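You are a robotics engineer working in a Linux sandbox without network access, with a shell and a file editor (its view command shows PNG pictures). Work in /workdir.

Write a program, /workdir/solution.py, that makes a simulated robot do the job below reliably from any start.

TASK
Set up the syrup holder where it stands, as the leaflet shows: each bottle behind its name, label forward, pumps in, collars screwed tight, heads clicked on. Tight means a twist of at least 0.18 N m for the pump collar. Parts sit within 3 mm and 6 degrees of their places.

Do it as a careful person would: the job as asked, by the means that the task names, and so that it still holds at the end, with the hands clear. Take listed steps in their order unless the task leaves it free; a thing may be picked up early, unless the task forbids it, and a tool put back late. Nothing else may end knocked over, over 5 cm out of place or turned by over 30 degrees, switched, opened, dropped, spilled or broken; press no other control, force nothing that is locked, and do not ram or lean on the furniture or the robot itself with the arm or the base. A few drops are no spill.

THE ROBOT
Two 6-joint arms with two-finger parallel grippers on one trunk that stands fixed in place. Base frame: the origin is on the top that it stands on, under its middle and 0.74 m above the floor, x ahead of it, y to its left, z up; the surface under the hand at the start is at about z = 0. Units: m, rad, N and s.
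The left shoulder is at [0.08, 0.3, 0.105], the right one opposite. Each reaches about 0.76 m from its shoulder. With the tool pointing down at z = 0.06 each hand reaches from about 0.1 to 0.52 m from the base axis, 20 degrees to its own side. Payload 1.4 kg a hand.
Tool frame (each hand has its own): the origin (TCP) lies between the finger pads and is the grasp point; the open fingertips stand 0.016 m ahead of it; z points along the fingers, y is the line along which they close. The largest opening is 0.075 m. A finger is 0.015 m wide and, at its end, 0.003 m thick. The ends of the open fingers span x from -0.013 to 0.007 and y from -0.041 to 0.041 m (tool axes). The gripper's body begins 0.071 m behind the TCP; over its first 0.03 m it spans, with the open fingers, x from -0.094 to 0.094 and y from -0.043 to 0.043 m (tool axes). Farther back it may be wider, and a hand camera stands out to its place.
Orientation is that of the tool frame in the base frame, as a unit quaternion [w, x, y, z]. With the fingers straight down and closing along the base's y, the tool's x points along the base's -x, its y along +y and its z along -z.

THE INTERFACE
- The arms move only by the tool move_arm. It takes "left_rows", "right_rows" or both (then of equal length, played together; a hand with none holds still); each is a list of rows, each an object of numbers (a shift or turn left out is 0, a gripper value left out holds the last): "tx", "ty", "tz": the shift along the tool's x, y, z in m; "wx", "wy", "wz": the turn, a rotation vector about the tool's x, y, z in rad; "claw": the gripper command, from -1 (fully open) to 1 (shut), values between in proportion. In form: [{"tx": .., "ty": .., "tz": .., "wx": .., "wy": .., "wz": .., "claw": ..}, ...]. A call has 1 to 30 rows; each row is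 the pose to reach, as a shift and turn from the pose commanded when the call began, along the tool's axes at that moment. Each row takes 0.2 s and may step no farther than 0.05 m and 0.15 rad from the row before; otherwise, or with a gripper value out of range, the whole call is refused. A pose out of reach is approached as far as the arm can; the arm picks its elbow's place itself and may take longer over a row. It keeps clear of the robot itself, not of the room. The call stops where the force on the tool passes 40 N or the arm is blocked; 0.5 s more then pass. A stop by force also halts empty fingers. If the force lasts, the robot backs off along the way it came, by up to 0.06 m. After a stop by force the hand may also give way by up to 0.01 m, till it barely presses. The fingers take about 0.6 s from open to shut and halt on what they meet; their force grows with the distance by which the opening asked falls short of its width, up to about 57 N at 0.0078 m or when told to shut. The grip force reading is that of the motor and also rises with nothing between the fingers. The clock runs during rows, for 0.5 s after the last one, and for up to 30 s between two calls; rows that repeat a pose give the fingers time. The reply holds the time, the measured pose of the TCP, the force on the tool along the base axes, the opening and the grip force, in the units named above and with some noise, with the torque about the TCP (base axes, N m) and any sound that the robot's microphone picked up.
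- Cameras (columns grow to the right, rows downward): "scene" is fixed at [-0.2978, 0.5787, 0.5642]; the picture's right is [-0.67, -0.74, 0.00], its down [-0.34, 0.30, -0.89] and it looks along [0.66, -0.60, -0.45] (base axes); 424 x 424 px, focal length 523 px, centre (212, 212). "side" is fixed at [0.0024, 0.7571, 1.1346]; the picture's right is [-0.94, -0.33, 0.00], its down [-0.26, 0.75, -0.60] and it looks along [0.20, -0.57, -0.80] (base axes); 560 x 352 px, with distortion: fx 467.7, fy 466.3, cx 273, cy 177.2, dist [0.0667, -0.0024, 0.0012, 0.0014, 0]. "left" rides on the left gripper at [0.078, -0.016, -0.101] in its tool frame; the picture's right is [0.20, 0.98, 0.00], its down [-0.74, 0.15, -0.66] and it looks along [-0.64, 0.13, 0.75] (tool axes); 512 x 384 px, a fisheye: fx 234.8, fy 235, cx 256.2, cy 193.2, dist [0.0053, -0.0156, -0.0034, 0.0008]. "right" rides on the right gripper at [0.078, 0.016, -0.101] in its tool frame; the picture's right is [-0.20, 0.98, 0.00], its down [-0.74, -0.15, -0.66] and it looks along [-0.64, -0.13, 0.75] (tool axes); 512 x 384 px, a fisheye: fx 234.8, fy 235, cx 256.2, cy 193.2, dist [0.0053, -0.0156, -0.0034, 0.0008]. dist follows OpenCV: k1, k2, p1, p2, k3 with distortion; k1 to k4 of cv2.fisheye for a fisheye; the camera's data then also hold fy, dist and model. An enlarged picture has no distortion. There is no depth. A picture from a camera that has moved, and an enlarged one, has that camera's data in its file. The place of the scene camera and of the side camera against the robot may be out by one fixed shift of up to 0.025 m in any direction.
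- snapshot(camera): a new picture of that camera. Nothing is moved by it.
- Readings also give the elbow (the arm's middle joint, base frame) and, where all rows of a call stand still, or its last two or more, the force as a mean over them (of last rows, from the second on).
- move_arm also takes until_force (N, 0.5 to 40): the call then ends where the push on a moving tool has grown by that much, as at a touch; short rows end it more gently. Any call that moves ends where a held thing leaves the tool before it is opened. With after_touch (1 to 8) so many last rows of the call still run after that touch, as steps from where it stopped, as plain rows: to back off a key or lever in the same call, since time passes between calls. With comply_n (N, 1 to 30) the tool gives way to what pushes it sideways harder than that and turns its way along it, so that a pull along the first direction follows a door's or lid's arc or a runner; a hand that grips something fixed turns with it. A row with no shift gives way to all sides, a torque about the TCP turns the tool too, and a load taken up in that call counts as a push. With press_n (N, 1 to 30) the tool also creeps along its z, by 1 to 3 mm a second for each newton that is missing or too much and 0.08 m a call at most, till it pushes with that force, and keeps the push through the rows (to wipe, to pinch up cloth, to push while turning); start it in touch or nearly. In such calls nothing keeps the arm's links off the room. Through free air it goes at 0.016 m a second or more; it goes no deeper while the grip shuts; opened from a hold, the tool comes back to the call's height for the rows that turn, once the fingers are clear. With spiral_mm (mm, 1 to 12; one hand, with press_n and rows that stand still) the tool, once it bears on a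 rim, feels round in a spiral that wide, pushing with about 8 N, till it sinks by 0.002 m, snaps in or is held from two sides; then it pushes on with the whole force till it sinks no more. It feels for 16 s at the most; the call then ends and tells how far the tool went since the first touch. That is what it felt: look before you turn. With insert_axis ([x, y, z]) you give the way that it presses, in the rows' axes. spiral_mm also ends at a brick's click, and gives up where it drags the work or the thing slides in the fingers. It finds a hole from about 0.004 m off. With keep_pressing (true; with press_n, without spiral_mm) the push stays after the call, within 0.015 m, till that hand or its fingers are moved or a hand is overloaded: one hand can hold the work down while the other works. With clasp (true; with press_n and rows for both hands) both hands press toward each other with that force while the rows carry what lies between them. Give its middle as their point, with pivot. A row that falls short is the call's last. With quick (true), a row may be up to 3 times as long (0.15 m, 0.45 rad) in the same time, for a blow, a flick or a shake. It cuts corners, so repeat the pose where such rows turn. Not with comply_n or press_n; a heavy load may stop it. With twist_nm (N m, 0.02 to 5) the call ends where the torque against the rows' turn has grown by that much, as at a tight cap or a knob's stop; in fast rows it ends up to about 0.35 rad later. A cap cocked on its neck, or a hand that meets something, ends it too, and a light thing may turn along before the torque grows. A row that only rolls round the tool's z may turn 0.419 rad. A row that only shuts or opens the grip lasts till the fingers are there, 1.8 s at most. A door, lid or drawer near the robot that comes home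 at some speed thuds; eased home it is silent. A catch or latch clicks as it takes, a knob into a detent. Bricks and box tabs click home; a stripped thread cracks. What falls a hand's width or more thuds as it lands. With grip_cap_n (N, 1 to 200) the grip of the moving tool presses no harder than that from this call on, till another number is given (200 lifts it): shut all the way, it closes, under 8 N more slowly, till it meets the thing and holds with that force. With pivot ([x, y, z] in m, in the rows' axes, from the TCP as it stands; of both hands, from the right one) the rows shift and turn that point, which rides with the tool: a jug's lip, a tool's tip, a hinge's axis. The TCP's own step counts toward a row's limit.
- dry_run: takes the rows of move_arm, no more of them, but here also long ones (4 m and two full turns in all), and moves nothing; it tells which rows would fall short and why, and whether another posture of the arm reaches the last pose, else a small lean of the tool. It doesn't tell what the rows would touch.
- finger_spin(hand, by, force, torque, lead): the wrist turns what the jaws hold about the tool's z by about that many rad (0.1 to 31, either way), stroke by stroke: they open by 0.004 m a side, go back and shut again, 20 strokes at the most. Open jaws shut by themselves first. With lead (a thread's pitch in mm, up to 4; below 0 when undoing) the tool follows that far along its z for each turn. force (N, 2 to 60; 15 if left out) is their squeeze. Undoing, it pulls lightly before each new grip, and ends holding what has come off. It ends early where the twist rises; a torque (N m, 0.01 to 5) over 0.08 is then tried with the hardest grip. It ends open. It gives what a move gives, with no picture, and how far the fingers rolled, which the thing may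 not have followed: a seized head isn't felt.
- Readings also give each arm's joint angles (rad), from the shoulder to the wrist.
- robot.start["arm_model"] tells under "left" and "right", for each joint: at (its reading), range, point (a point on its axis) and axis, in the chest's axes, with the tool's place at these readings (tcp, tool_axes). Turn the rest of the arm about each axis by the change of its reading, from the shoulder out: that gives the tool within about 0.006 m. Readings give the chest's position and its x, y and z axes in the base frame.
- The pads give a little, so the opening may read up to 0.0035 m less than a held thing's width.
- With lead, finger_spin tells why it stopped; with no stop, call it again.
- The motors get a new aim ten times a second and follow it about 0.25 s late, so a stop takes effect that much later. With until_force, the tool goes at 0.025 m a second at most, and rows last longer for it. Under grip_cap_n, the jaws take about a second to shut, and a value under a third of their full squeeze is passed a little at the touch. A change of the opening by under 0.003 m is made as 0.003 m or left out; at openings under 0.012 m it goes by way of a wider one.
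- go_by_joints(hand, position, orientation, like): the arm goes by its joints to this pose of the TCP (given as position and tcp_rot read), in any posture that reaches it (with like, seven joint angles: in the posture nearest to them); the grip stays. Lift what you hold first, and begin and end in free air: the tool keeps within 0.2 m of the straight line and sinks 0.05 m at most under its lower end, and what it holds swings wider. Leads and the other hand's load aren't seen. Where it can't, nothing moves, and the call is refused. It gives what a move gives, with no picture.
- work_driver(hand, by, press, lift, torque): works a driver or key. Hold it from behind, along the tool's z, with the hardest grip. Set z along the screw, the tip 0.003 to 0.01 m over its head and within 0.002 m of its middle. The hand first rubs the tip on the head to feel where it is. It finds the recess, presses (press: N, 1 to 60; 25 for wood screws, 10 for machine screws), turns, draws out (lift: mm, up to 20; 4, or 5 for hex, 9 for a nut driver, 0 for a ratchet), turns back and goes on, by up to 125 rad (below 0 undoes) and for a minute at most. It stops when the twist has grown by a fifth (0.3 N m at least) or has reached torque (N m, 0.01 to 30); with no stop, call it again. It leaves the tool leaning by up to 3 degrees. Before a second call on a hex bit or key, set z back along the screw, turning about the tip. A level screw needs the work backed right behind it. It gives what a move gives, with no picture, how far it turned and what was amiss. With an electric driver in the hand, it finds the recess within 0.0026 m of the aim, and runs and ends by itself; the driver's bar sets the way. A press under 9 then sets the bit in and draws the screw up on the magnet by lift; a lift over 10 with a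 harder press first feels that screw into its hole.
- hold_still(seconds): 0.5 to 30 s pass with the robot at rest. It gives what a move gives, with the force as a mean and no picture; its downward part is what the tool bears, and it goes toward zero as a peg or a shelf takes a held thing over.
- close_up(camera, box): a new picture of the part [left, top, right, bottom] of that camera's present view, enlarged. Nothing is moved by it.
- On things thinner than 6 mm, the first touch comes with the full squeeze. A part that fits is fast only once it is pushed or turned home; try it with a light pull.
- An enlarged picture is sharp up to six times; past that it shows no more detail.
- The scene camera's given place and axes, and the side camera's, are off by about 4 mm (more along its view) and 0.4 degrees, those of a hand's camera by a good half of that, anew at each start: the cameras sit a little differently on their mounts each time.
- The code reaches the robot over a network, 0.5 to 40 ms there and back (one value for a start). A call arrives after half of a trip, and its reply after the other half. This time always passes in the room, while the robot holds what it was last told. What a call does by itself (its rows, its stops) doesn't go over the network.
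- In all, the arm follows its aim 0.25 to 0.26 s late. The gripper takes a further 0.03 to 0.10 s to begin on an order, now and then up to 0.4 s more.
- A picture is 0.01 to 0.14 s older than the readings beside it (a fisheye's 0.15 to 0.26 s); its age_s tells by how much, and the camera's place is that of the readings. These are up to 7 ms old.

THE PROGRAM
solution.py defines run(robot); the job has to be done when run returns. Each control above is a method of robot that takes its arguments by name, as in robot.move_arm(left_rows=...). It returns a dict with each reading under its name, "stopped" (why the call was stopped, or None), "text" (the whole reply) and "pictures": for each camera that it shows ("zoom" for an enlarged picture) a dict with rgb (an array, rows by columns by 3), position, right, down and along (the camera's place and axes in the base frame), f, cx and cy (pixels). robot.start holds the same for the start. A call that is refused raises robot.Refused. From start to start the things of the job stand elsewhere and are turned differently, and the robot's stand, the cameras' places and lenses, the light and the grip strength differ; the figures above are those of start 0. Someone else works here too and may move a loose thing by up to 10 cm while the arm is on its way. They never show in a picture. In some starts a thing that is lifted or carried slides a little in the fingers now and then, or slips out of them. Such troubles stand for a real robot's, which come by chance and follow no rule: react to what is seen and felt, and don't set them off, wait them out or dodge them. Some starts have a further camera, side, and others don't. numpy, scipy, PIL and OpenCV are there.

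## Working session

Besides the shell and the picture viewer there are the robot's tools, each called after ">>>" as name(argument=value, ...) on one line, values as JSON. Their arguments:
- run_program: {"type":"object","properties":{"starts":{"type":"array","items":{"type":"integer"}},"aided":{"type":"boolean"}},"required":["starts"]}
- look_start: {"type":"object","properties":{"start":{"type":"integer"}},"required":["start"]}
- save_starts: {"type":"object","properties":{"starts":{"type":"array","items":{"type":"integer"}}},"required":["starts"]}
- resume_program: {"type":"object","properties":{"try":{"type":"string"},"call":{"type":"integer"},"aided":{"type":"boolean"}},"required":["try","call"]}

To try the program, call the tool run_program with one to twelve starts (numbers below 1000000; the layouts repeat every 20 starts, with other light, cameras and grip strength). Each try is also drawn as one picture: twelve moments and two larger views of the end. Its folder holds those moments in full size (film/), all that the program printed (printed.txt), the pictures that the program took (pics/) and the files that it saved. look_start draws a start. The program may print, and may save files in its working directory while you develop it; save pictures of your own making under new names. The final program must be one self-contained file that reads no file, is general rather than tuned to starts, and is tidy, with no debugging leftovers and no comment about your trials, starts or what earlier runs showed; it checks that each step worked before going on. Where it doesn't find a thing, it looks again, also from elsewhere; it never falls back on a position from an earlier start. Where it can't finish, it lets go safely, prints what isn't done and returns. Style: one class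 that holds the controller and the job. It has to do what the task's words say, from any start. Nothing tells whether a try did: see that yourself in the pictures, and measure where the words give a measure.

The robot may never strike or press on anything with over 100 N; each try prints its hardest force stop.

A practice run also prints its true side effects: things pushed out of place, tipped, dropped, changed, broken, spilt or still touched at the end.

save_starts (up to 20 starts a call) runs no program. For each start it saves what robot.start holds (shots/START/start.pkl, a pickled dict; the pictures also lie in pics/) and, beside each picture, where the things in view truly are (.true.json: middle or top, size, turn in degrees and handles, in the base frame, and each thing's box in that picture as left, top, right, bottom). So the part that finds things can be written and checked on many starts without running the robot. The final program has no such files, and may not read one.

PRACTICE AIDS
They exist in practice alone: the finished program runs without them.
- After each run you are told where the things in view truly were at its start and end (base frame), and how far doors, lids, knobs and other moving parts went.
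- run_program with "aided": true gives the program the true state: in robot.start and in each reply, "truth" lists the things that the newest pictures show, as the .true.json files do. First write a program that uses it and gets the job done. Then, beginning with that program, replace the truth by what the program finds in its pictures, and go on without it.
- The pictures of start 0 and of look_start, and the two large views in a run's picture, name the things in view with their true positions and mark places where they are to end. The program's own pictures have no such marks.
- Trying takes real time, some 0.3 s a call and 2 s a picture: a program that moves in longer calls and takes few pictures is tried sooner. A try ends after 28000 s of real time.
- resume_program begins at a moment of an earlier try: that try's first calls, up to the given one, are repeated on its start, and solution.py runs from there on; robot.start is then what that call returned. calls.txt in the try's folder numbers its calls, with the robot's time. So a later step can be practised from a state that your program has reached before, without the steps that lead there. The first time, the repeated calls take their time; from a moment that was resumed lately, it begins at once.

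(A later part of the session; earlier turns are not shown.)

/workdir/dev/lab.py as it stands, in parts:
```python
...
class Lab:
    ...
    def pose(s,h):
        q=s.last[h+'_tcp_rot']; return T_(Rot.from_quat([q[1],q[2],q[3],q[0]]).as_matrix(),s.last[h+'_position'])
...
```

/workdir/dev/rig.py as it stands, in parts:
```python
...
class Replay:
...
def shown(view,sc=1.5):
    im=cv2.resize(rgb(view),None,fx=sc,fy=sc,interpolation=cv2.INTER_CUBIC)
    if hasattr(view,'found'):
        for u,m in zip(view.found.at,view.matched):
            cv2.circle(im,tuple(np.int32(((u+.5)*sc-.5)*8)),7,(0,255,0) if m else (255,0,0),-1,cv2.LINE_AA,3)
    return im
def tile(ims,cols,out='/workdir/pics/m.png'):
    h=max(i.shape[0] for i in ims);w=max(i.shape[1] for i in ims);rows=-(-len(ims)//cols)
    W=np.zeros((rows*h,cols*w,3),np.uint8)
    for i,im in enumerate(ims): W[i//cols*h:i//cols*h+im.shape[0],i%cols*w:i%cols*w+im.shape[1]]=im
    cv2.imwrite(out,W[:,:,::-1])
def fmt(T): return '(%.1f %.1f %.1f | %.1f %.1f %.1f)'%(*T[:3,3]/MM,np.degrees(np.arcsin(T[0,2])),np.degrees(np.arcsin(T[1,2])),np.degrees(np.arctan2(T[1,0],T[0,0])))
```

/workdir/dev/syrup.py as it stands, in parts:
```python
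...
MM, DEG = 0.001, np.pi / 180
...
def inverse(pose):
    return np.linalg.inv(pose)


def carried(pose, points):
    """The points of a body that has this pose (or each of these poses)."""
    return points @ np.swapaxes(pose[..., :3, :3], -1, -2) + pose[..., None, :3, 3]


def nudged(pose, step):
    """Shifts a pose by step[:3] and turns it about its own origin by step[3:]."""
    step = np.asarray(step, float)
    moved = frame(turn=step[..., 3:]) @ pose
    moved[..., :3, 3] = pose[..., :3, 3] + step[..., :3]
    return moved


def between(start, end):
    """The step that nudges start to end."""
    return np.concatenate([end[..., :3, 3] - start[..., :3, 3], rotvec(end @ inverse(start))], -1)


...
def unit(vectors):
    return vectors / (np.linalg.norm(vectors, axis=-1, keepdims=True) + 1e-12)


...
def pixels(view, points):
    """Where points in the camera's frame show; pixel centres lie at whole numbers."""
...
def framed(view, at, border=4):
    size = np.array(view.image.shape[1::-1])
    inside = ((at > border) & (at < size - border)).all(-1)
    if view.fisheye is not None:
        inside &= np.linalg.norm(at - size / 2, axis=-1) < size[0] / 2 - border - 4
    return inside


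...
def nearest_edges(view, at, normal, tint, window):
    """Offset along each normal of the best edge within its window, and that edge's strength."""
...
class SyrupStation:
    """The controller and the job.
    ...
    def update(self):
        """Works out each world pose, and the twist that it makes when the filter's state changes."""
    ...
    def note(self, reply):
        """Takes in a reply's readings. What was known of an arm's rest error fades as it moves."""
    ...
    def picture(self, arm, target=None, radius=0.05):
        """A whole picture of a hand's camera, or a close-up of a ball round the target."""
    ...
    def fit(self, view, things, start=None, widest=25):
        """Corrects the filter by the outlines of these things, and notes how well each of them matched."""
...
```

>>> run_program(starts=[0,1,4,5,7,8,9,10,14,15,17,19], aided=true)

```text
start 0: the program ran to its end; ended at 23 s after 24 calls; force stops 0; side effects: none; picture: runs/007_start0/film.png
truly, at the start (base frame, m): vanilla syrup bottle middle [0.417, 0.21, 0.073], turned 83.0 degrees; syrup pump middle [0.425, 0.038, 0.094], turned -90.0 degrees; caramel syrup bottle middle [0.405, 0.098, 0.073], turned 169.0 degrees; syrup pump middle [0.425, -0.027, 0.094], turned -90.0 degrees; mint syrup bottle middle [0.42, 0.29, 0.073], turned -90.0 degrees; syrup pump middle [0.425, -0.092, 0.094], turned -90.0 degrees; pump collar middle [0.223, 0.285, 0.017], turned 90.0 degrees; pump head middle [0.211, -0.079, 0.019], turned -134.0 degrees; pump collar middle [0.291, 0.285, 0.017], turned 90.0 degrees; pump head middle [0.282, -0.086, 0.019], turned 0.0 degrees; pump collar middle [0.353, 0.285, 0.017], turned 90.0 degrees; pump head middle [0.344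, -0.086, 0.019], turned 0.0 degrees; syrup leaflet middle [0.586, -0.38, 0.133], turned -94.0 degrees; small drying board middle [0.335, 0.1, 0.067], turned -90.0 degrees; syrup holder middle [0.265, 0.1, 0.025], turned -90.0 degrees; teal t-shirt middle [0.306, -0.637, 0.037], its own corners (two of the hem, then the upper outer ends) [[0.29, -0.655, 0.005], [0.299, -0.604, 0.006], [0.27, -0.549, 0.005], [0.356, -0.682, 0.005]], the middle of its top edge [0.303, -0.609, 0.068], 18% lying open
truly, at the end (base frame, m): vanilla syrup bottle middle [0.417, 0.21, 0.073], turned 83.0 degrees; syrup pump middle [0.425, 0.038, 0.094], turned -90.0 degrees; caramel syrup bottle middle [0.405, 0.098, 0.073], turned 169.0 degrees; syrup pump middle [0.425, -0.027, 0.094], turned -90.0 degrees; mint syrup bottle middle [0.42, 0.29, 0.073], turned -90.0 degrees; syrup pump middle [0.425, -0.092, 0.094], turned -90.0 degrees; pump collar middle [0.223, 0.285, 0.017], turned 90.0 degrees; pump head middle [0.211, -0.079, 0.019], turned -134.0 degrees; pump collar middle [0.291, 0.285, 0.017], turned 90.0 degrees; pump head middle [0.282, -0.086, 0.019], turned 0.0 degrees; pump collar middle [0.353, 0.285, 0.017], turned 90.0 degrees; pump head middle [0.344, -0.086, 0.019], turned 0.0 degrees; syrup holder middle [0.265, 0.1, 0.025], turned -90.0 degrees; small drying board middle [0.335, 0.1, 0.067], turned -90.0 degrees; syrup leaflet middle [0.586, -0.38, 0.133], turned -94.0 degrees; teal t-shirt middle [0.306, -0.637, 0.037], its own corners (two of the hem, then the upper outer ends) [[0.29, -0.655, 0.005], [0.299, -0.604, 0.006], [0.27, -0.549, 0.005], [0.356, -0.682, 0.005]], the middle of its top edge [0.303, -0.609, 0.068], 18% lying open
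calls 24 real time 23, in calls 23

start 1: the program ran to its end; ended at 23 s after 24 calls; force stops 0; side effects: none; picture: runs/007_start1/film.png
truly, at the start (base frame, m): vanilla syrup bottle middle [0.431, 0.15, 0.073], turned -90.0 degrees; syrup pump middle [0.425, -0.012, 0.094], turned -90.0 degrees; caramel syrup bottle middle [0.439, 0.067, 0.073], turned -18.0 degrees; syrup pump middle [0.425, -0.077, 0.094], turned -90.0 degrees; mint syrup bottle middle [0.436, 0.24, 0.073], turned 130.0 degrees; syrup pump middle [0.425, -0.142, 0.094], turned -90.0 degrees; pump collar middle [0.214, 0.246, 0.017], turned 165.0 degrees; pump head middle [0.219, -0.116, 0.019], turned 9.0 degrees; pump collar middle [0.291, 0.235, 0.017], turned 90.0 degrees; pump head middle [0.282, -0.136, 0.019], turned 0.0 degrees; pump collar middle [0.353, 0.235, 0.017], turned 90.0 degrees; pump head middle [0.344, -0.136, 0.019], turned 0.0 degrees; syrup leaflet middle [0.599, -0.322, 0.133], turned -90.0 degrees; small drying board middle [0.335, 0.05, 0.067], turned -90.0 degrees; syrup holder middle [0.265, 0.05, 0.025], turned -90.0 degrees; teal t-shirt middle [0.306, -0.687, 0.037], its own corners (two of the hem, then the upper outer ends) [[0.29, -0.705, 0.005], [0.299, -0.654, 0.006], [0.27, -0.599, 0.005], [0.356, -0.732, 0.005]], the middle of its top edge [0.303, -0.659, 0.068], 18% lying open
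truly, at the end (base frame, m): vanilla syrup bottle middle [0.431, 0.15, 0.073], turned -90.0 degrees; syrup pump middle [0.425, -0.012, 0.094], turned -90.0 degrees; caramel syrup bottle middle [0.439, 0.067, 0.073], turned -18.0 degrees; syrup pump middle [0.425, -0.077, 0.094], turned -90.0 degrees; mint syrup bottle middle [0.436, 0.24, 0.073], turned 130.0 degrees; syrup pump middle [0.425, -0.142, 0.094], turned -90.0 degrees; pump collar middle [0.214, 0.246, 0.017], turned 165.0 degrees; pump head middle [0.219, -0.116, 0.019], turned 9.0 degrees; pump collar middle [0.291, 0.235, 0.017], turned 90.0 degrees; pump head middle [0.282, -0.136, 0.019], turned 0.0 degrees; pump collar middle [0.353, 0.235, 0.017], turned 90.0 degrees; pump head middle [0.344, -0.136, 0.019], turned 0.0 degrees; syrup holder middle [0.265, 0.05, 0.025], turned -90.0 degrees; small drying board middle [0.335, 0.05, 0.067], turned -90.0 degrees; syrup leaflet middle [0.599, -0.322, 0.133], turned -90.0 degrees
calls 24 real time 27, in calls 27

start 4: the program ran to its end; ended at 23 s after 24 calls; force stops 0; side effects: none; picture: runs/007_start4/film.png
truly, at the start (base frame, m): vanilla syrup bottle middle [0.42, 0.102, 0.073], turned -90.0 degrees; syrup pump middle [0.425, -0.062, 0.094], turned -90.0 degrees; caramel syrup bottle middle [0.407, 0.001, 0.073], turned -123.0 degrees; syrup pump middle [0.425, -0.127, 0.094], turned -90.0 degrees; mint syrup bottle middle [0.431, 0.18, 0.073], turned 64.0 degrees; syrup pump middle [0.425, -0.192, 0.094], turned -90.0 degrees; pump collar middle [0.223, 0.185, 0.017], turned 90.0 degrees; pump head middle [0.22, -0.186, 0.019], turned 0.0 degrees; pump collar middle [0.291, 0.185, 0.017], turned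 90.0 degrees; pump head middle [0.282, -0.186, 0.019], turned 0.0 degrees; pump collar middle [0.353, 0.185, 0.017], turned 90.0 degrees; pump head middle [0.34, -0.185, 0.019], turned -92.0 degrees; syrup leaflet middle [0.586, -0.487, 0.133], turned -94.0 degrees; small drying board middle [0.335, 0.0, 0.067], turned -90.0 degrees; syrup holder middle [0.265, 0.0, 0.025], turned -90.0 degrees; yellow bar cloth middle [0.321, 0.699, 0.023], its own corners [[0.331, 0.802, 0.012], [0.331, 0.694, 0.005], [0.335, 0.575, 0.038], [0.234, 0.734, 0.005]], 33% lying open
truly, at the end (base frame, m): vanilla syrup bottle middle [0.42, 0.102, 0.073], turned -90.0 degrees; syrup pump middle [0.425, -0.062, 0.094], turned -90.0 degrees; caramel syrup bottle middle [0.407, 0.001, 0.073], turned -123.0 degrees; syrup pump middle [0.425, -0.127, 0.094], turned -90.0 degrees; mint syrup bottle middle [0.431, 0.18, 0.073], turned 64.0 degrees; syrup pump middle [0.425, -0.192, 0.094], turned -90.0 degrees; pump collar middle [0.223, 0.185, 0.017], turned 90.0 degrees; pump head middle [0.22, -0.186, 0.019], turned 0.0 degrees; pump collar middle [0.291, 0.185, 0.017], turned 90.0 degrees; pump head middle [0.282, -0.186, 0.019], turned 0.0 degrees; pump collar middle [0.353, 0.185, 0.017], turned 90.0 degrees; pump head middle [0.34, -0.185, 0.019], turned -92.0 degrees; small drying board middle [0.335, 0.0, 0.067], turned -90.0 degrees; syrup holder middle [0.265, 0.0, 0.025], turned -90.0 degrees; syrup leaflet middle [0.586, -0.487, 0.133], turned -94.0 degrees
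   ! 1 move_arm None ['head pan, tilt: [0.061, 1.052]']
   ! 2 move_arm None ['head pan, tilt: [0.061, 1.052]']
   ! 5 move_arm None ['head pan, tilt: [0.061, 1.052]']
   ! 7 move_arm None ['head pan, tilt: [0.061, 1.052]']
   ! 9 move_arm None ['head pan, tilt: [0.061, 1.052]']
   ! 11 move_arm None ['head pan, tilt: [0.061, 1.052]']
   ! 16 move_arm None ['head pan, tilt: [0.061, 1.052]']
   ! 18 move_arm None ['head pan, tilt: [0.061, 1.052]']
   ! 20 move_arm None ['head pan, tilt: [0.061, 1.052]']
   ! 22 move_arm None ['head pan, tilt: [0.061, 1.052]']
calls 24 real time 23, in calls 23

start 5: the program ran to its end; ended at 23 s after 24 calls; force stops 0; side effects: none; picture: runs/007_start5/film.png
truly, at the start (base frame, m): vanilla syrup bottle middle [0.4, 0.106, 0.073], turned -177.0 degrees; syrup pump middle [0.425, -0.062, 0.094], turned -90.0 degrees; caramel syrup bottle middle [0.42, 0.014, 0.073], turned -90.0 degrees; syrup pump middle [0.425, -0.127, 0.094], turned -90.0 degrees; mint syrup bottle middle [0.42, 0.19, 0.073], turned -90.0 degrees; syrup pump middle [0.425, -0.192, 0.094], turned -90.0 degrees; pump collar middle [0.223, 0.185, 0.017], turned 90.0 degrees; pump head middle [0.194, -0.161, 0.019], turned -82.0 degrees; pump collar middle [0.291, 0.185, 0.017], turned 90.0 degrees; pump head middle [0.282, -0.186, 0.019], turned 0.0 degrees; pump collar middle [0.353, 0.185, 0.017], turned 90.0 degrees; pump head middle [0.361, -0.166, 0.019], turned 18.0 degrees; syrup leaflet middle [0.546, -0.459, 0.133], turned -90.0 degrees; small drying board middle [0.335, 0.0, 0.067], turned -90.0 degrees; syrup holder middle [0.265, 0.0, 0.025], turned -90.0 degrees; yellow bar cloth middle [0.321, 0.699, 0.023], its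 own corners [[0.331, 0.802, 0.012], [0.331, 0.694, 0.005], [0.335, 0.575, 0.038], [0.234, 0.734, 0.005]], 33% lying open
truly, at the end (base frame, m): vanilla syrup bottle middle [0.4, 0.106, 0.073], turned -177.0 degrees; syrup pump middle [0.425, -0.062, 0.094], turned -90.0 degrees; caramel syrup bottle middle [0.42, 0.014, 0.073], turned -90.0 degrees; syrup pump middle [0.425, -0.127, 0.094], turned -90.0 degrees; mint syrup bottle middle [0.42, 0.19, 0.073], turned -90.0 degrees; syrup pump middle [0.425, -0.192, 0.094], turned -90.0 degrees; pump collar middle [0.223, 0.185, 0.017], turned 90.0 degrees; pump head middle [0.194, -0.161, 0.019], turned -82.0 degrees; pump collar middle [0.291, 0.185, 0.017], turned 90.0 degrees; pump head middle [0.282, -0.186, 0.019], turned 0.0 degrees; pump collar middle [0.353, 0.185, 0.017], turned 90.0 degrees; pump head middle [0.361, -0.166, 0.019], turned 18.0 degrees; small drying board middle [0.335, 0.0, 0.067], turned -90.0 degrees; syrup holder middle [0.265, 0.0, 0.025], turned -90.0 degrees; syrup leaflet middle [0.546, -0.459, 0.133], turned -90.0 degrees
calls 24 real time 25, in calls 25

start 7: the program ran to its end; ended at 23 s after 24 calls; force stops 0; side effects: none; picture: runs/007_start7/film.png
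truly, at the start (base frame, m): vanilla syrup bottle middle [0.42, 0.102, 0.073], turned -90.0 degrees; syrup pump middle [0.425, -0.062, 0.094], turned -90.0 degrees; caramel syrup bottle middle [0.42, 0.014, 0.073], turned -90.0 degrees; syrup pump middle [0.425, -0.127, 0.094], turned -90.0 degrees; mint syrup bottle middle [0.42, 0.19, 0.073], turned -90.0 degrees; syrup pump middle [0.425, -0.192, 0.094], turned -90.0 degrees; pump collar middle [0.214, 0.165, 0.017], turned -154.0 degrees; pump head middle [0.22, -0.186, 0.019], turned 0.0 degrees; pump collar middle [0.291, 0.185, 0.017], turned 90.0 degrees; pump head middle [0.282, -0.186, 0.019], turned 0.0 degrees; pump collar middle [0.353, 0.185, 0.017], turned 90.0 degrees; pump head middle [0.344, -0.186, 0.019], turned 0.0 degrees; syrup leaflet middle [0.566, -0.457, 0.133], turned -91.0 degrees; small drying board middle [0.335, 0.0, 0.067], turned -90.0 degrees; syrup holder middle [0.265, 0.0, 0.025], turned -90.0 degrees; yellow bar cloth middle [0.321, 0.699, 0.023], its own corners [[0.331, 0.802, 0.012], [0.331, 0.694, 0.005], [0.335, 0.575, 0.038], [0.234, 0.734, 0.005]], 33% lying open
truly, at the end (base frame, m): vanilla syrup bottle middle [0.42, 0.102, 0.073], turned -90.0 degrees; syrup pump middle [0.425, -0.062, 0.094], turned -90.0 degrees; caramel syrup bottle middle [0.42, 0.014, 0.073], turned -90.0 degrees; syrup pump middle [0.425, -0.127, 0.094], turned -90.0 degrees; mint syrup bottle middle [0.42, 0.19, 0.073], turned -90.0 degrees; syrup pump middle [0.425, -0.192, 0.094], turned -90.0 degrees; pump collar middle [0.214, 0.165, 0.017], turned -154.0 degrees; pump head middle [0.22, -0.186, 0.019], turned 0.0 degrees; pump collar middle [0.291, 0.185, 0.017], turned 90.0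 degrees; pump head middle [0.282, -0.186, 0.019], turned 0.0 degrees; pump collar middle [0.353, 0.185, 0.017], turned 90.0 degrees; pump head middle [0.344, -0.186, 0.019], turned 0.0 degrees; small drying board middle [0.335, 0.0, 0.067], turned -90.0 degrees; syrup holder middle [0.265, 0.0, 0.025], turned -90.0 degrees; syrup leaflet middle [0.566, -0.457, 0.133], turned -91.0 degrees
calls 24 real time 26, in calls 26

start 8: the program ran to its end; ended at 23 s after 24 calls; force stops 0; side effects: none; picture: runs/007_start8/film.png
truly, at the start (base frame, m): vanilla syrup bottle middle [0.427, 0.111, 0.073], turned -139.0 degrees; syrup pump middle [0.425, -0.062, 0.094], turned -90.0 degrees; caramel syrup bottle middle [0.406, 0.016, 0.073], turned 110.0 degrees; syrup pump middle [0.425, -0.127, 0.094], turned -90.0 degrees; mint syrup bottle middle [0.42, 0.19, 0.073], turned -90.0 degrees; syrup pump middle [0.425, -0.192, 0.094], turned -90.0 degrees; pump collar middle [0.21, 0.18, 0.017], turned -26.0 degrees; pump head middle [0.22, -0.186, 0.019], turned 0.0 degrees; pump collar middle [0.291, 0.185, 0.017], turned 90.0 degrees; pump head middle [0.275, -0.173, 0.019], turned -174.0 degrees; pump collar middle [0.353, 0.185, 0.017], turned 90.0 degrees; pump head middle [0.344, -0.186, 0.019], turned 0.0 degrees; syrup leaflet middle [0.589, -0.463, 0.133], turned -94.0 degrees; small drying board middle [0.335, 0.0, 0.067], turned -90.0 degrees; syrup holder middle [0.265, 0.0, 0.025], turned -90.0 degrees; yellow bar cloth middle [0.321, 0.699, 0.023], its own corners [[0.331, 0.802, 0.012], [0.331, 0.694, 0.005], [0.335, 0.575, 0.038], [0.234, 0.734, 0.005]], 33% lying open
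truly, at the end (base frame, m): vanilla syrup bottle middle [0.427, 0.111, 0.073], turned -139.0 degrees; syrup pump middle [0.425, -0.062, 0.094], turned -90.0 degrees; caramel syrup bottle middle [0.406, 0.016, 0.073], turned 110.0 degrees; syrup pump middle [0.425, -0.127, 0.094], turned -90.0 degrees; mint syrup bottle middle [0.42, 0.19, 0.073], turned -90.0 degrees; syrup pump middle [0.425, -0.192, 0.094], turned -90.0 degrees; pump collar middle [0.21, 0.18, 0.017], turned -26.0 degrees; pump head middle [0.22, -0.186, 0.019], turned 0.0 degrees; pump collar middle [0.291, 0.185, 0.017], turned 90.0 degrees; pump head middle [0.275, -0.173, 0.019], turned -174.0 degrees; pump collar middle [0.353, 0.185, 0.017], turned 90.0 degrees; pump head middle [0.344, -0.186, 0.019], turned 0.0 degrees; small drying board middle [0.335, 0.0, 0.067], turned -90.0 degrees; syrup holder middle [0.265, 0.0, 0.025], turned -90.0 degrees; syrup leaflet middle [0.589, -0.463, 0.133], turned -94.0 degrees
calls 24 real time 28, in calls 27

start 9: the program ran to its end; ended at 23 s after 24 calls; force stops 0; side effects: none; picture: runs/007_start9/film.png
truly, at the start (base frame, m): vanilla syrup bottle middle [0.37, 0.152, 0.073], turned -90.0 degrees; syrup pump middle [0.375, -0.012, 0.094], turned -90.0 degrees; caramel syrup bottle middle [0.37, 0.064, 0.073], turned -90.0 degrees; syrup pump middle [0.375, -0.077, 0.094], turned -90.0 degrees; mint syrup bottle middle [0.381, 0.245, 0.073], turned 115.0 degrees; syrup pump middle [0.375, -0.142, 0.094], turned -90.0 degrees; pump collar middle [0.173, 0.235, 0.017], turned 90.0 degrees; pump head middle [0.162, -0.109, 0.019], turned 175.0 degrees; pump collar middle [0.241, 0.235, 0.017], turned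 90.0 degrees; pump head middle [0.232, -0.136, 0.019], turned 0.0 degrees; pump collar middle [0.303, 0.235, 0.017], turned 90.0 degrees; pump head middle [0.315, -0.118, 0.019], turned 178.0 degrees; syrup leaflet middle [0.519, -0.426, 0.133], turned -91.0 degrees; syrup holder middle [0.215, 0.05, 0.025], turned -90.0 degrees; small drying board middle [0.285, 0.05, 0.067], turned -90.0 degrees; teal t-shirt middle [0.256, -0.687, 0.037], its own corners (two of the hem, then the upper outer ends) [[0.24, -0.705, 0.005], [0.249, -0.654, 0.006], [0.22, -0.599, 0.005], [0.306, -0.732, 0.005]], the middle of its top edge [0.253, -0.659, 0.068], 18% lying open
truly, at the end (base frame, m): vanilla syrup bottle middle [0.37, 0.152, 0.073], turned -90.0 degrees; syrup pump middle [0.375, -0.012, 0.094], turned -90.0 degrees; caramel syrup bottle middle [0.37, 0.064, 0.073], turned -90.0 degrees; syrup pump middle [0.375, -0.077, 0.094], turned -90.0 degrees; mint syrup bottle middle [0.381, 0.245, 0.073], turned 115.0 degrees; syrup pump middle [0.375, -0.142, 0.094], turned -90.0 degrees; pump collar middle [0.173, 0.235, 0.017], turned 90.0 degrees; pump head middle [0.162, -0.109, 0.019], turned 175.0 degrees; pump collar middle [0.241, 0.235, 0.017], turned 90.0 degrees; pump head middle [0.232, -0.136, 0.019], turned 0.0 degrees; pump collar middle [0.303, 0.235, 0.017], turned 90.0 degrees; pump head middle [0.315, -0.118, 0.019], turned 178.0 degrees; syrup holder middle [0.215, 0.05, 0.025], turned -90.0 degrees; small drying board middle [0.285, 0.05, 0.067], turned -90.0 degrees; syrup leaflet middle [0.519, -0.426, 0.133], turned -91.0 degrees
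calls 24 real time 27, in calls 26

start 10: the program ran to its end; ended at 23 s after 24 calls; force stops 0; side effects: none; picture: runs/007_start10/film.png
truly, at the start (base frame, m): vanilla syrup bottle middle [0.434, 0.135, 0.073], turned 165.0 degrees; syrup pump middle [0.425, -0.012, 0.094], turned -90.0 degrees; caramel syrup bottle middle [0.42, 0.064, 0.073], turned -90.0 degrees; syrup pump middle [0.425, -0.077, 0.094], turned -90.0 degrees; mint syrup bottle middle [0.42, 0.24, 0.073], turned -90.0 degrees; syrup pump middle [0.425, -0.142, 0.094], turned -90.0 degrees; pump collar middle [0.223, 0.235, 0.017], turned 90.0 degrees; pump head middle [0.226, -0.117, 0.019], turned -154.0 degrees; pump collar middle [0.291, 0.235, 0.017], turned 90.0 degrees; pump head middle [0.282, -0.136, 0.019], turned 0.0 degrees; pump collar middle [0.353, 0.235, 0.017], turned 90.0 degrees; pump head middle [0.344, -0.136, 0.019], turned 0.0 degrees; syrup leaflet middle [0.563, -0.441, 0.133], turned -90.0 degrees; small drying board middle [0.335, 0.05, 0.067], turned -90.0 degrees; syrup holder middle [0.265, 0.05, 0.025], turned -90.0 degrees; teal t-shirt middle [0.306, -0.687, 0.037], its own corners (two of the hem, then the upper outer ends) [[0.29, -0.705, 0.005], [0.299, -0.654, 0.006], [0.27, -0.599, 0.005], [0.356, -0.732, 0.005]], the middle of its top edge [0.303, -0.659, 0.068], 18% lying open
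truly, at the end (base frame, m): vanilla syrup bottle middle [0.434, 0.135, 0.073], turned 165.0 degrees; syrup pump middle [0.425, -0.012, 0.094], turned -90.0 degrees; caramel syrup bottle middle [0.42, 0.064, 0.073], turned -90.0 degrees; syrup pump middle [0.425, -0.077, 0.094], turned -90.0 degrees; mint syrup bottle middle [0.42, 0.24, 0.073], turned -90.0 degrees; syrup pump middle [0.425, -0.142, 0.094], turned -90.0 degrees; pump collar middle [0.223, 0.235, 0.017], turned 90.0 degrees; pump head middle [0.226, -0.117, 0.019], turned -154.0 degrees; pump collar middle [0.291, 0.235, 0.017], turned 90.0 degrees; pump head middle [0.282, -0.136, 0.019], turned 0.0 degrees; pump collar middle [0.353, 0.235, 0.017], turned 90.0 degrees; pump head middle [0.344, -0.136, 0.019], turned 0.0 degrees; syrup holder middle [0.265, 0.05, 0.025], turned -90.0 degrees; small drying board middle [0.335, 0.05, 0.067], turned -90.0 degrees; syrup leaflet middle [0.563, -0.441, 0.133], turned -90.0 degrees
calls 24 real time 28, in calls 28

start 14: the program ran to its end; ended at 23 s after 24 calls; force stops 0; side effects: none; picture: runs/007_start14/film.png
truly, at the start (base frame, m): vanilla syrup bottle middle [0.42, 0.102, 0.073], turned -90.0 degrees; syrup pump middle [0.425, -0.062, 0.094], turned -90.0 degrees; caramel syrup bottle middle [0.402, -0.004, 0.073], turned 168.0 degrees; syrup pump middle [0.425, -0.127, 0.094], turned -90.0 degrees; mint syrup bottle middle [0.42, 0.19, 0.073], turned -90.0 degrees; syrup pump middle [0.425, -0.192, 0.094], turned -90.0 degrees; pump collar middle [0.205, 0.171, 0.017], turned -24.0 degrees; pump head middle [0.217, -0.171, 0.019], turned 87.0 degrees; pump collar middle [0.291, 0.185, 0.017], turned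 90.0 degrees; pump head middle [0.282, -0.186, 0.019], turned 0.0 degrees; pump collar middle [0.353, 0.185, 0.017], turned 90.0 degrees; pump head middle [0.344, -0.186, 0.019], turned 0.0 degrees; syrup leaflet middle [0.561, -0.495, 0.133], turned -94.0 degrees; small drying board middle [0.335, 0.0, 0.067], turned -90.0 degrees; syrup holder middle [0.265, 0.0, 0.025], turned -90.0 degrees; yellow bar cloth middle [0.321, 0.699, 0.023], its own corners [[0.331, 0.802, 0.012], [0.331, 0.694, 0.005], [0.335, 0.575, 0.038], [0.234, 0.734, 0.005]], 33% lying open
truly, at the end (base frame, m): vanilla syrup bottle middle [0.42, 0.102, 0.073], turned -90.0 degrees; syrup pump middle [0.425, -0.062, 0.094], turned -90.0 degrees; caramel syrup bottle middle [0.402, -0.004, 0.073], turned 168.0 degrees; syrup pump middle [0.425, -0.127, 0.094], turned -90.0 degrees; mint syrup bottle middle [0.42, 0.19, 0.073], turned -90.0 degrees; syrup pump middle [0.425, -0.192, 0.094], turned -90.0 degrees; pump collar middle [0.205, 0.171, 0.017], turned -24.0 degrees; pump head middle [0.217, -0.171, 0.019], turned 87.0 degrees; pump collar middle [0.291, 0.185, 0.017], turned 90.0 degrees; pump head middle [0.282, -0.186, 0.019], turned 0.0 degrees; pump collar middle [0.353, 0.185, 0.017], turned 90.0 degrees; pump head middle [0.344, -0.186, 0.019], turned 0.0 degrees; small drying board middle [0.335, 0.0, 0.067], turned -90.0 degrees; syrup holder middle [0.265, 0.0, 0.025], turned -90.0 degrees; syrup leaflet middle [0.561, -0.495, 0.133], turned -94.0 degrees
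calls 24 real time 23, in calls 23

start 15: the program ran to its end; ended at 23 s after 24 calls; force stops 0; side effects: none; picture: runs/007_start15/film.png
truly, at the start (base frame, m): vanilla syrup bottle middle [0.42, 0.102, 0.073], turned -90.0 degrees; syrup pump middle [0.425, -0.062, 0.094], turned -90.0 degrees; caramel syrup bottle middle [0.42, 0.014, 0.073], turned -90.0 degrees; syrup pump middle [0.425, -0.127, 0.094], turned -90.0 degrees; mint syrup bottle middle [0.434, 0.192, 0.073], turned 83.0 degrees; syrup pump middle [0.425, -0.192, 0.094], turned -90.0 degrees; pump collar middle [0.223, 0.185, 0.017], turned 90.0 degrees; pump head middle [0.22, -0.186, 0.019], turned 0.0 degrees; pump collar middle [0.291, 0.185, 0.017], turned 90.0 degrees; pump head middle [0.282, -0.186, 0.019], turned 0.0 degrees; pump collar middle [0.353, 0.185, 0.017], turned 90.0 degrees; pump head middle [0.344, -0.186, 0.019], turned 0.0 degrees; syrup leaflet middle [0.551, -0.466, 0.133], turned -88.0 degrees; small drying board middle [0.335, 0.0, 0.067], turned -90.0 degrees; syrup holder middle [0.265, 0.0, 0.025], turned -90.0 degrees; yellow bar cloth middle [0.321, 0.699, 0.023], its own corners [[0.331, 0.802, 0.012], [0.331, 0.694, 0.005], [0.335, 0.575, 0.038], [0.234, 0.734, 0.005]], 33% lying open
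truly, at the end (base frame, m): vanilla syrup bottle middle [0.42, 0.102, 0.073], turned -90.0 degrees; syrup pump middle [0.425, -0.062, 0.094], turned -90.0 degrees; caramel syrup bottle middle [0.42, 0.014, 0.073], turned -90.0 degrees; syrup pump middle [0.425, -0.127, 0.094], turned -90.0 degrees; mint syrup bottle middle [0.434, 0.192, 0.073], turned 83.0 degrees; syrup pump middle [0.425, -0.192, 0.094], turned -90.0 degrees; pump collar middle [0.223, 0.185, 0.017], turned 90.0 degrees; pump head middle [0.22, -0.186, 0.019], turned 0.0 degrees; pump collar middle [0.291, 0.185, 0.017], turned 90.0 degrees; pump head middle [0.282, -0.186, 0.019], turned 0.0 degrees; pump collar middle [0.353, 0.185, 0.017], turned 90.0 degrees; pump head middle [0.344, -0.186, 0.019], turned 0.0 degrees; small drying board middle [0.335, 0.0, 0.067], turned -90.0 degrees; syrup holder middle [0.265, 0.0, 0.025], turned -90.0 degrees; syrup leaflet middle [0.551, -0.466, 0.133], turned -88.0 degrees
calls 24 real time 26, in calls 25

start 17: the program ran to its end; ended at 23 s after 24 calls; force stops 0; side effects: none; picture: runs/007_start17/film.png
truly, at the start (base frame, m): vanilla syrup bottle middle [0.42, 0.102, 0.073], turned -90.0 degrees; syrup pump middle [0.425, -0.062, 0.094], turned -90.0 degrees; caramel syrup bottle middle [0.434, 0.022, 0.073], turned 160.0 degrees; syrup pump middle [0.425, -0.127, 0.094], turned -90.0 degrees; mint syrup bottle middle [0.42, 0.19, 0.073], turned -90.0 degrees; syrup pump middle [0.425, -0.192, 0.094], turned -90.0 degrees; pump collar middle [0.212, 0.17, 0.017], turned 71.0 degrees; pump head middle [0.202, -0.17, 0.019], turned -17.0 degrees; pump collar middle [0.291, 0.185, 0.017], turned 90.0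 degrees; pump head middle [0.282, -0.186, 0.019], turned 0.0 degrees; pump collar middle [0.353, 0.185, 0.017], turned 90.0 degrees; pump head middle [0.344, -0.186, 0.019], turned 0.0 degrees; syrup leaflet middle [0.554, -0.47, 0.133], turned -88.0 degrees; small drying board middle [0.335, 0.0, 0.067], turned -90.0 degrees; syrup holder middle [0.265, 0.0, 0.025], turned -90.0 degrees; yellow bar cloth middle [0.321, 0.699, 0.023], its own corners [[0.331, 0.802, 0.012], [0.331, 0.694, 0.005], [0.335, 0.575, 0.038], [0.234, 0.734, 0.005]], 33% lying open
truly, at the end (base frame, m): vanilla syrup bottle middle [0.42, 0.102, 0.073], turned -90.0 degrees; syrup pump middle [0.425, -0.062, 0.094], turned -90.0 degrees; caramel syrup bottle middle [0.434, 0.022, 0.073], turned 160.0 degrees; syrup pump middle [0.425, -0.127, 0.094], turned -90.0 degrees; mint syrup bottle middle [0.42, 0.19, 0.073], turned -90.0 degrees; syrup pump middle [0.425, -0.192, 0.094], turned -90.0 degrees; pump collar middle [0.212, 0.17, 0.017], turned 71.0 degrees; pump head middle [0.202, -0.17, 0.019], turned -17.0 degrees; pump collar middle [0.291, 0.185, 0.017], turned 90.0 degrees; pump head middle [0.282, -0.186, 0.019], turned 0.0 degrees; pump collar middle [0.353, 0.185, 0.017], turned 90.0 degrees; pump head middle [0.344, -0.186, 0.019], turned 0.0 degrees; small drying board middle [0.335, 0.0, 0.067], turned -90.0 degrees; syrup holder middle [0.265, 0.0, 0.025], turned -90.0 degrees; syrup leaflet middle [0.554, -0.47, 0.133], turned -88.0 degrees
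calls 24 real time 26, in calls 26

start 19: the program ran to its end; ended at 23 s after 24 calls; force stops 0; side effects: none; picture: runs/007_start19/film.png
truly, at the start (base frame, m): vanilla syrup bottle middle [0.42, 0.102, 0.073], turned -90.0 degrees; syrup pump middle [0.425, -0.062, 0.094], turned -90.0 degrees; caramel syrup bottle middle [0.42, 0.014, 0.073], turned -90.0 degrees; syrup pump middle [0.425, -0.127, 0.094], turned -90.0 degrees; mint syrup bottle middle [0.425, 0.171, 0.073], turned 5.0 degrees; syrup pump middle [0.425, -0.192, 0.094], turned -90.0 degrees; pump collar middle [0.223, 0.185, 0.017], turned 90.0 degrees; pump head middle [0.22, -0.186, 0.019], turned 0.0 degrees; pump collar middle [0.291, 0.185, 0.017], turned 90.0 degrees; pump head middle [0.282, -0.186, 0.019], turned 0.0 degrees; pump collar middle [0.353, 0.185, 0.017], turned 90.0 degrees; pump head middle [0.344, -0.186, 0.019], turned 0.0 degrees; syrup leaflet middle [0.556, -0.499, 0.133], turned -94.0 degrees; small drying board middle [0.335, 0.0, 0.067], turned -90.0 degrees; syrup holder middle [0.265, 0.0, 0.025], turned -90.0 degrees; yellow bar cloth middle [0.321, 0.699, 0.023], its own corners [[0.331, 0.802, 0.012], [0.331, 0.694, 0.005], [0.335, 0.575, 0.038], [0.234, 0.734, 0.005]], 33% lying open
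truly, at the end (base frame, m): vanilla syrup bottle middle [0.42, 0.102, 0.073], turned -90.0 degrees; syrup pump middle [0.425, -0.062, 0.094], turned -90.0 degrees; caramel syrup bottle middle [0.42, 0.014, 0.073], turned -90.0 degrees; syrup pump middle [0.425, -0.127, 0.094], turned -90.0 degrees; mint syrup bottle middle [0.425, 0.171, 0.073], turned 5.0 degrees; syrup pump middle [0.425, -0.192, 0.094], turned -90.0 degrees; pump collar middle [0.223, 0.185, 0.017], turned 90.0 degrees; pump head middle [0.22, -0.186, 0.019], turned 0.0 degrees; pump collar middle [0.291, 0.185, 0.017], turned 90.0 degrees; pump head middle [0.282, -0.186, 0.019], turned 0.0 degrees; pump collar middle [0.353, 0.185, 0.017], turned 90.0 degrees; pump head middle [0.344, -0.186, 0.019], turned 0.0 degrees; small drying board middle [0.335, 0.0, 0.067], turned -90.0 degrees; syrup holder middle [0.265, 0.0, 0.025], turned -90.0 degrees; syrup leaflet middle [0.556, -0.499, 0.133], turned -94.0 degrees
calls 24 real time 24, in calls 23
```

```bash
cd /workdir/dev; cat > v1.py <<'E'
from rig import *
import glob
def survey(run):
    r=Replay(run); s=SyrupStation(r); steps=[]
    while r.n<len(r.log):
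        name,k,_=r.log[r.n]
        if name=='move_arm':
            old={h:a.joints for h,a in s.arms.items()}
            s.note(r.move_arm())
            for h,a in s.arms.items(): a.play=np.clip(a.play+np.where(abs(a.joints-old[h])>.01,a.joints-old[h],0)/(0.3*DEG),-1,1)
            s.update()
        else:
            a=s.arms[k['camera']]
            yield s,r,s.picture(a,None if name=='snapshot' else a.world[:3,3])
if __name__=='__main__':
    ims=[]
    for n in (0,7):
        for i,(s,r,v) in enumerate(survey(f'../runs/007_start{n}')):
            if i%7 in (0,1,5,6):
                t=time.time(); s.fit(v,list(v.arm.fingers.values()))
                print(n,i,[(f.seen,round(f.match,2)) for f in v.arm.fingers.values()],fmt(v.arm.camera.pose),round(time.time()-t,2))
                if v.fisheye is None: ims.append(shown(v,1))
    tile(ims,4)
E
python3 v1.py
```

```text
0 0 [(np.int64(49), np.float64(0.76)), (np.int64(51), np.float64(0.76))] (82.2 -17.2 -97.2 | -40.5 7.7 78.3) 0.08
0 1 [(np.int64(33), np.float64(0.61)), (np.int64(34), np.float64(0.68))] (82.3 -17.3 -96.7 | -40.7 7.7 78.3) 0.07
0 5 [(np.int64(50), np.float64(0.82)), (np.int64(68), np.float64(0.66))] (82.5 -16.4 -96.5 | -40.8 7.4 78.6) 0.11
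0 6 [(np.int64(45), np.float64(0.78)), (np.int64(60), np.float64(0.72))] (82.6 -16.5 -96.2 | -40.9 7.4 78.6) 0.07
0 7 [(np.int64(51), np.float64(0.76)), (np.int64(49), np.float64(0.76))] (80.3 15.4 -94.0 | -40.3 -7.6 101.7) 0.08
0 8 [(np.int64(32), np.float64(0.69)), (np.int64(34), np.float64(0.65))] (80.2 15.6 -93.3 | -40.4 -7.7 101.8) 0.07
0 12 [(np.int64(71), np.float64(0.66)), (np.int64(51), np.float64(0.8))] (80.3 15.0 -93.4 | -40.4 -7.5 101.6) 0.09
0 13 [(np.int64(64), np.float64(0.64)), (np.int64(47), np.float64(0.74))] (80.4 14.9 -93.3 | -40.5 -7.5 101.6) 0.08
7 0 [(np.int64(49), np.float64(0.76)), (np.int64(51), np.float64(0.73))] (80.8 -17.9 -97.1 | -40.5 7.6 78.5) 0.11
7 1 [(np.int64(33), np.float64(0.64)), (np.int64(34), np.float64(0.68))] (80.9 -18.1 -96.5 | -40.6 7.7 78.4) 0.08
7 5 [(np.int64(50), np.float64(0.82)), (np.int64(61), np.float64(0.64))] (81.1 -17.6 -96.3 | -40.7 7.5 78.6) 0.08
7 6 [(np.int64(44), np.float64(0.77)), (np.int64(53), np.float64(0.66))] (81.2 -17.9 -96.0 | -40.8 7.6 78.6) 0.07
7 7 [(np.int64(50), np.float64(0.72)), (np.int64(49), np.float64(0.82))] (80.5 15.0 -98.3 | -40.5 -7.8 101.7) 0.08
7 8 [(np.int64(32), np.float64(0.69)), (np.int64(36), np.float64(0.69))] (80.6 15.2 -98.3 | -40.6 -7.9 101.8) 0.07
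7 12 [(np.int64(68), np.float64(0.76)), (np.int64(50), np.float64(0.86))] (80.7 14.9 -98.1 | -40.7 -7.8 101.7) 0.08
7 13 [(np.int64(62), np.float64(0.73)), (np.int64(48), np.float64(0.81))] (80.8 14.9 -97.7 | -40.7 -7.8 101.7) 0.08
```

View /workdir/pics/m.png

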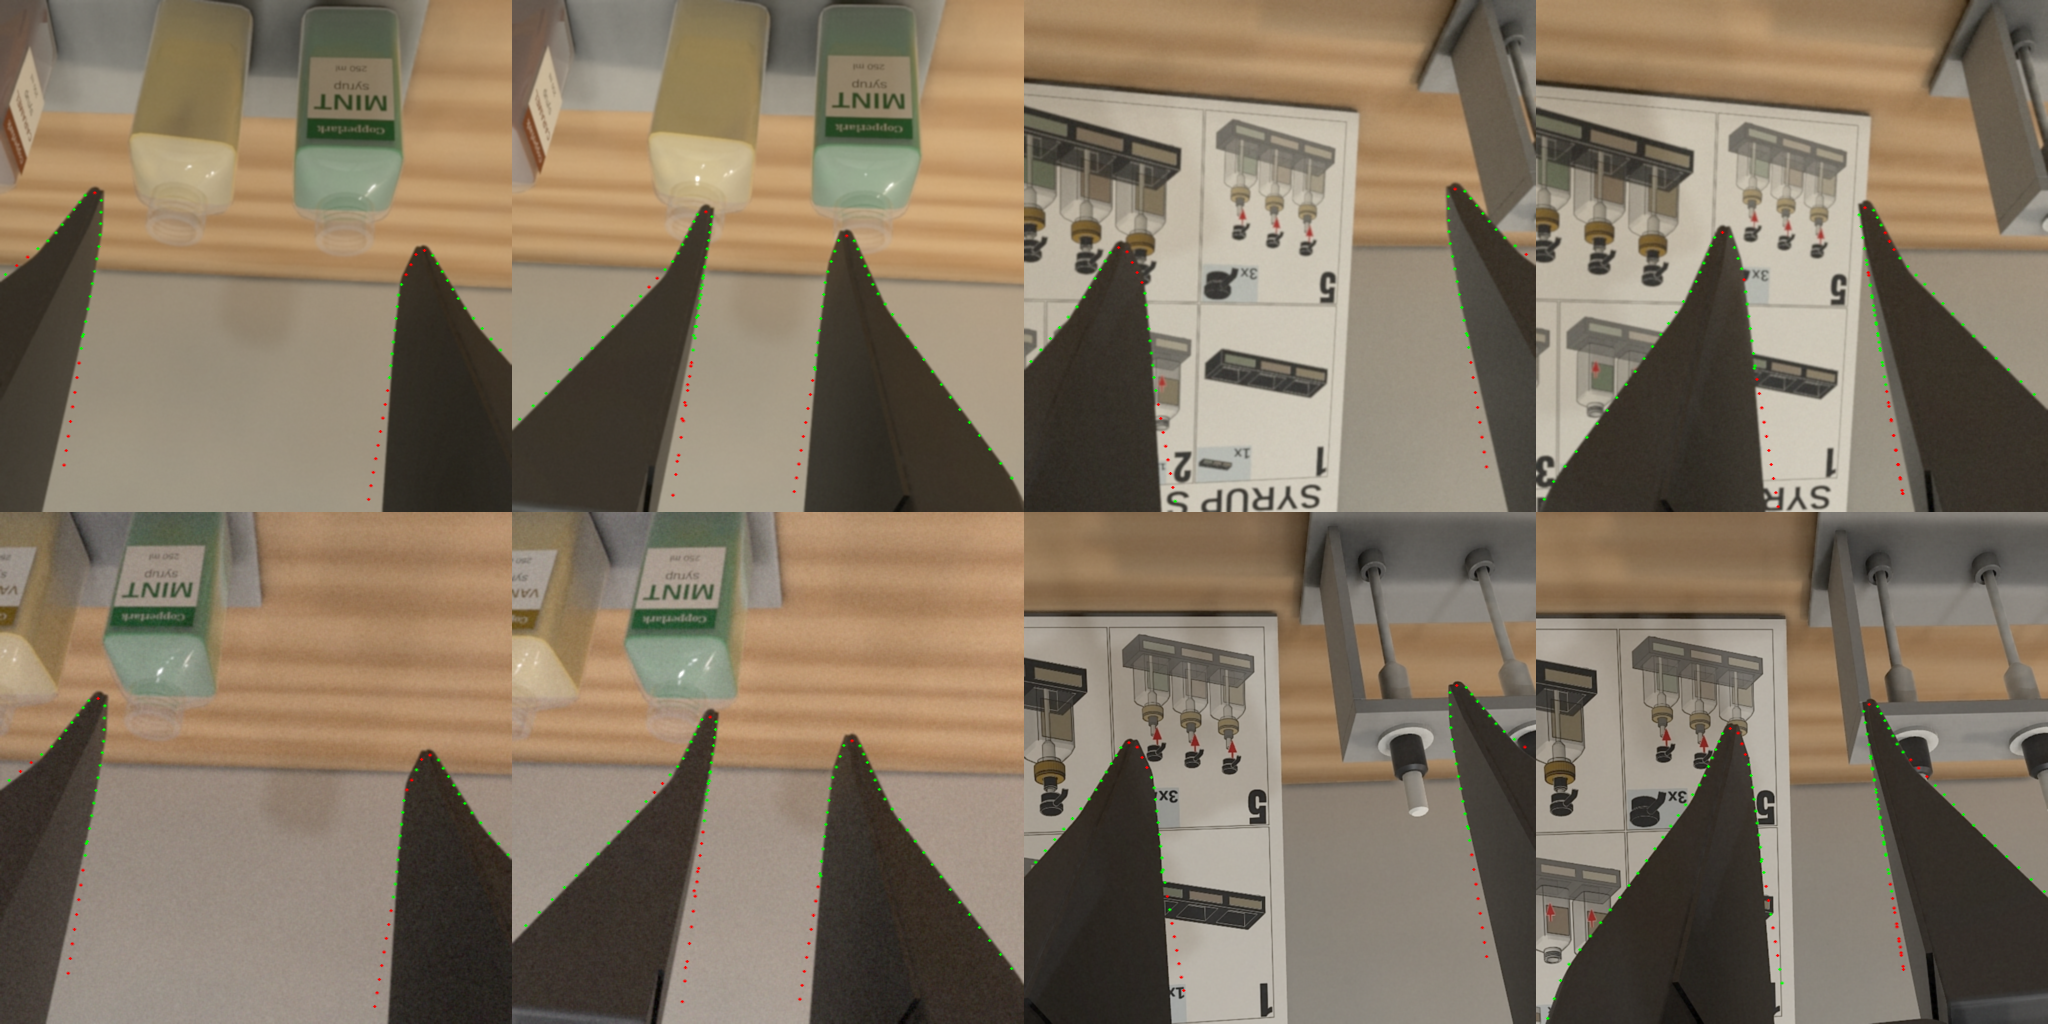

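```bash
cd /workdir/dev; cat > v2.py <<'E'
from v1 import *
from scipy.optimize import least_squares
cams=[]
for run in sorted(glob.glob('../runs/007_*')):
    for i,(s,r,v) in enumerate(survey(run)):
        if i%7==0: cams.append(dict(nom=v.arm.camera.pose.copy(),views=[],hand=v.arm.hand))
        if i%7 in (0,1,5,6):
            s.fit(v,list(v.arm.fingers.values())); v.w=v.arm.width; v.image=v.image.astype(np.float32)
            cams[-1]['views'].append(Record(image=v.image,fisheye=v.fisheye,focal=v.focal,centre=v.centre,w=v.w)); cams[-1]['d']=between(cams[-1]['nom'],v.arm.camera.pose)
# z, back, inner, outer
S0=np.array([(16,-6,0,3),(-1,-22,0,5.5),(-28,-55,2,16),(-46,-90,4,24)],float)
fr=(np.arange(8)+.5)/8
def pts(S,w):
    P=[];T=[];O=[]
    for side in (1,-1):
        for kind in (0,1):
            N=np.array([(7,side*(o+w/2/MM),z) if kind else (b,side*(i+w/2/MM),z) for z,b,i,o in S])*MM
            for a,b in zip(N,N[1:]):
                P+=[a+(b-a)*f for f in fr]; T+=[unit(b-a)]*8; O+=[Y*side*(1 if kind else -1)]*8
        a,b=np.array([(7,side*(S[0,2]+w/2/MM),S[0,0]),(7,side*(S[0,3]+w/2/MM),S[0,0])])*MM
        P+=[(a+b)/2]*3;T+=[Y]*3;O+=[Z]*3
    return np.array(P),np.array(T),np.array(O)
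S=S0.copy(); D=np.array([c['d'] for c in cams])
for W in (14,8,4,3,3):
    obs=[]
    for c,d in zip(cams,D):
        C=inverse(nudged(c['nom'],d))
        for v in c['views']:
            P,T,O=pts(S,v.w); u=pixels(v,carried(C,P)); n=unit(pixels(v,carried(C,P+1e-4*T))-u)[:,::-1]*(1,-1)
            n*=np.sign(dot(pixels(v,carried(C,P+1e-4*O))-u,n))[:,None]
            off,st=nearest_edges(v,u,n,np.tile(DARK,(len(u),1)),np.full(len(u),W/(2 if v.fisheye is not None else 1)+.5))
            ok=(st>0.05)&framed(v,u)&(~((np.abs(O[:,1])>0)&(O[:,1]*P[:,1]<0)&(v.w<.05)&(np.sign(P[:,1])==np.sign(c['nom'][1,3]))))
            obs.append((u+off[:,None]*n,n,ok))
    def res(x):
        S=x[:16].reshape(4,4); D=x[16:].reshape(-1,6)*np.repeat((MM,DEG),3); out=[]; k=0; cache={}
        for c,d in zip(cams,D):
            C=inverse(nudged(c['nom'],d))
            for v in c['views']:
                w=round(v.w,4)
                if w not in cache: cache[w]=pts(S,w)[0]
                u,n,ok=obs[k]; k+=1
                out.append((dot(pixels(v,carried(C,cache[w]))-u,n)*ok)*(0.5 if v.fisheye is None else 0.7))
        out.append((x[16:].reshape(-1,6)/(2.5,2.5,2.5,.25,.25,.25)).ravel()); out.append(((S-S0)/np.array([(.05,5,.05,1)]+[(10,10,5,5)]*3)).ravel())
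        return np.concatenate(out)
    x=np.r_[S.ravel(),(D/np.repeat((MM,DEG),3)).ravel()]
    r0=res(x); J=np.zeros((len(r0),len(x)))
    for j in range(16): e=np.zeros(len(x)); e[j]=1e-3; J[:,j]=(res(x+e)-r0)/1e-3
    per=len(obs[0][0])*4
    for j in range(6):
        e=np.zeros(len(x)); e[16+j::6]=1e-3; dr=(res(x+e)-r0)/1e-3
        for k in range(len(cams)):
            J[k*per:(k+1)*per,16+6*k+j]=dr[k*per:(k+1)*per]; m=len(cams)*per+6*k+j; J[m,16+6*k+j]=dr[m]
    d=np.zeros(len(x))
    for it in range(5):
        w=1/(1+((r0+J@d)/(W/5))**2); w[len(cams)*per:]=1
        d=-np.linalg.solve(J.T@(J*w[:,None]),J.T@(w*r0))
    x+=d; S=x[:16].reshape(4,4); D=x[16:].reshape(-1,6)*np.repeat((MM,DEG),3)
    r=res(x)[:len(cams)*per]; print(W,np.median(abs(r[r!=0])),S.round(1).tolist())
for h in OTHER:
    d=x[16:].reshape(-1,6)[[c['hand']==h for c in cams]]; print(h,d.mean(0).round(2),d.std(0).round(2))
E
python3 v2.py
```

```text
14 0.18516358824324478 [[16.0, -3.9, -0.0, 2.9], [-7.5, -25.6, 0.4, 6.8], [-26.4, -40.1, 2.0, 13.9], [-39.0, -96.8, 9.3, 19.0]]
8 0.15393806326920875 [[16.0, -4.6, -0.0, 2.8], [-9.7, -26.2, 0.5, 7.3], [-26.6, -42.1, 1.9, 14.0], [-47.1, -88.6, 7.1, 22.6]]
4 0.12119433896253407 [[16.0, -4.6, -0.0, 2.8], [-10.6, -27.7, 0.7, 7.5], [-27.4, -43.3, 2.0, 14.4], [-54.6, -83.9, 6.0, 25.8]]
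3 0.1138904551502457 [[16.0, -4.6, -0.0, 2.8], [-10.8, -28.0, 0.7, 7.5], [-29.5, -45.1, 2.1, 15.3], [-54.8, -81.2, 5.7, 25.8]]
3 0.11319128605763894 [[16.0, -4.6, -0.0, 2.8], [-10.9, -28.1, 0.8, 7.6], [-33.7, -48.7, 2.3, 17.0], [-52.1, -84.0, 6.2, 24.6]]
left [ 2.45 -0.73  0.5  -0.    0.03  0.03] [1.15 1.27 2.09 0.15 0.09 0.13]
right [ 0.72 -0.22  0.15 -0.    0.02 -0.05] [1.68 0.92 2.76 0.13 0.12 0.08]
```

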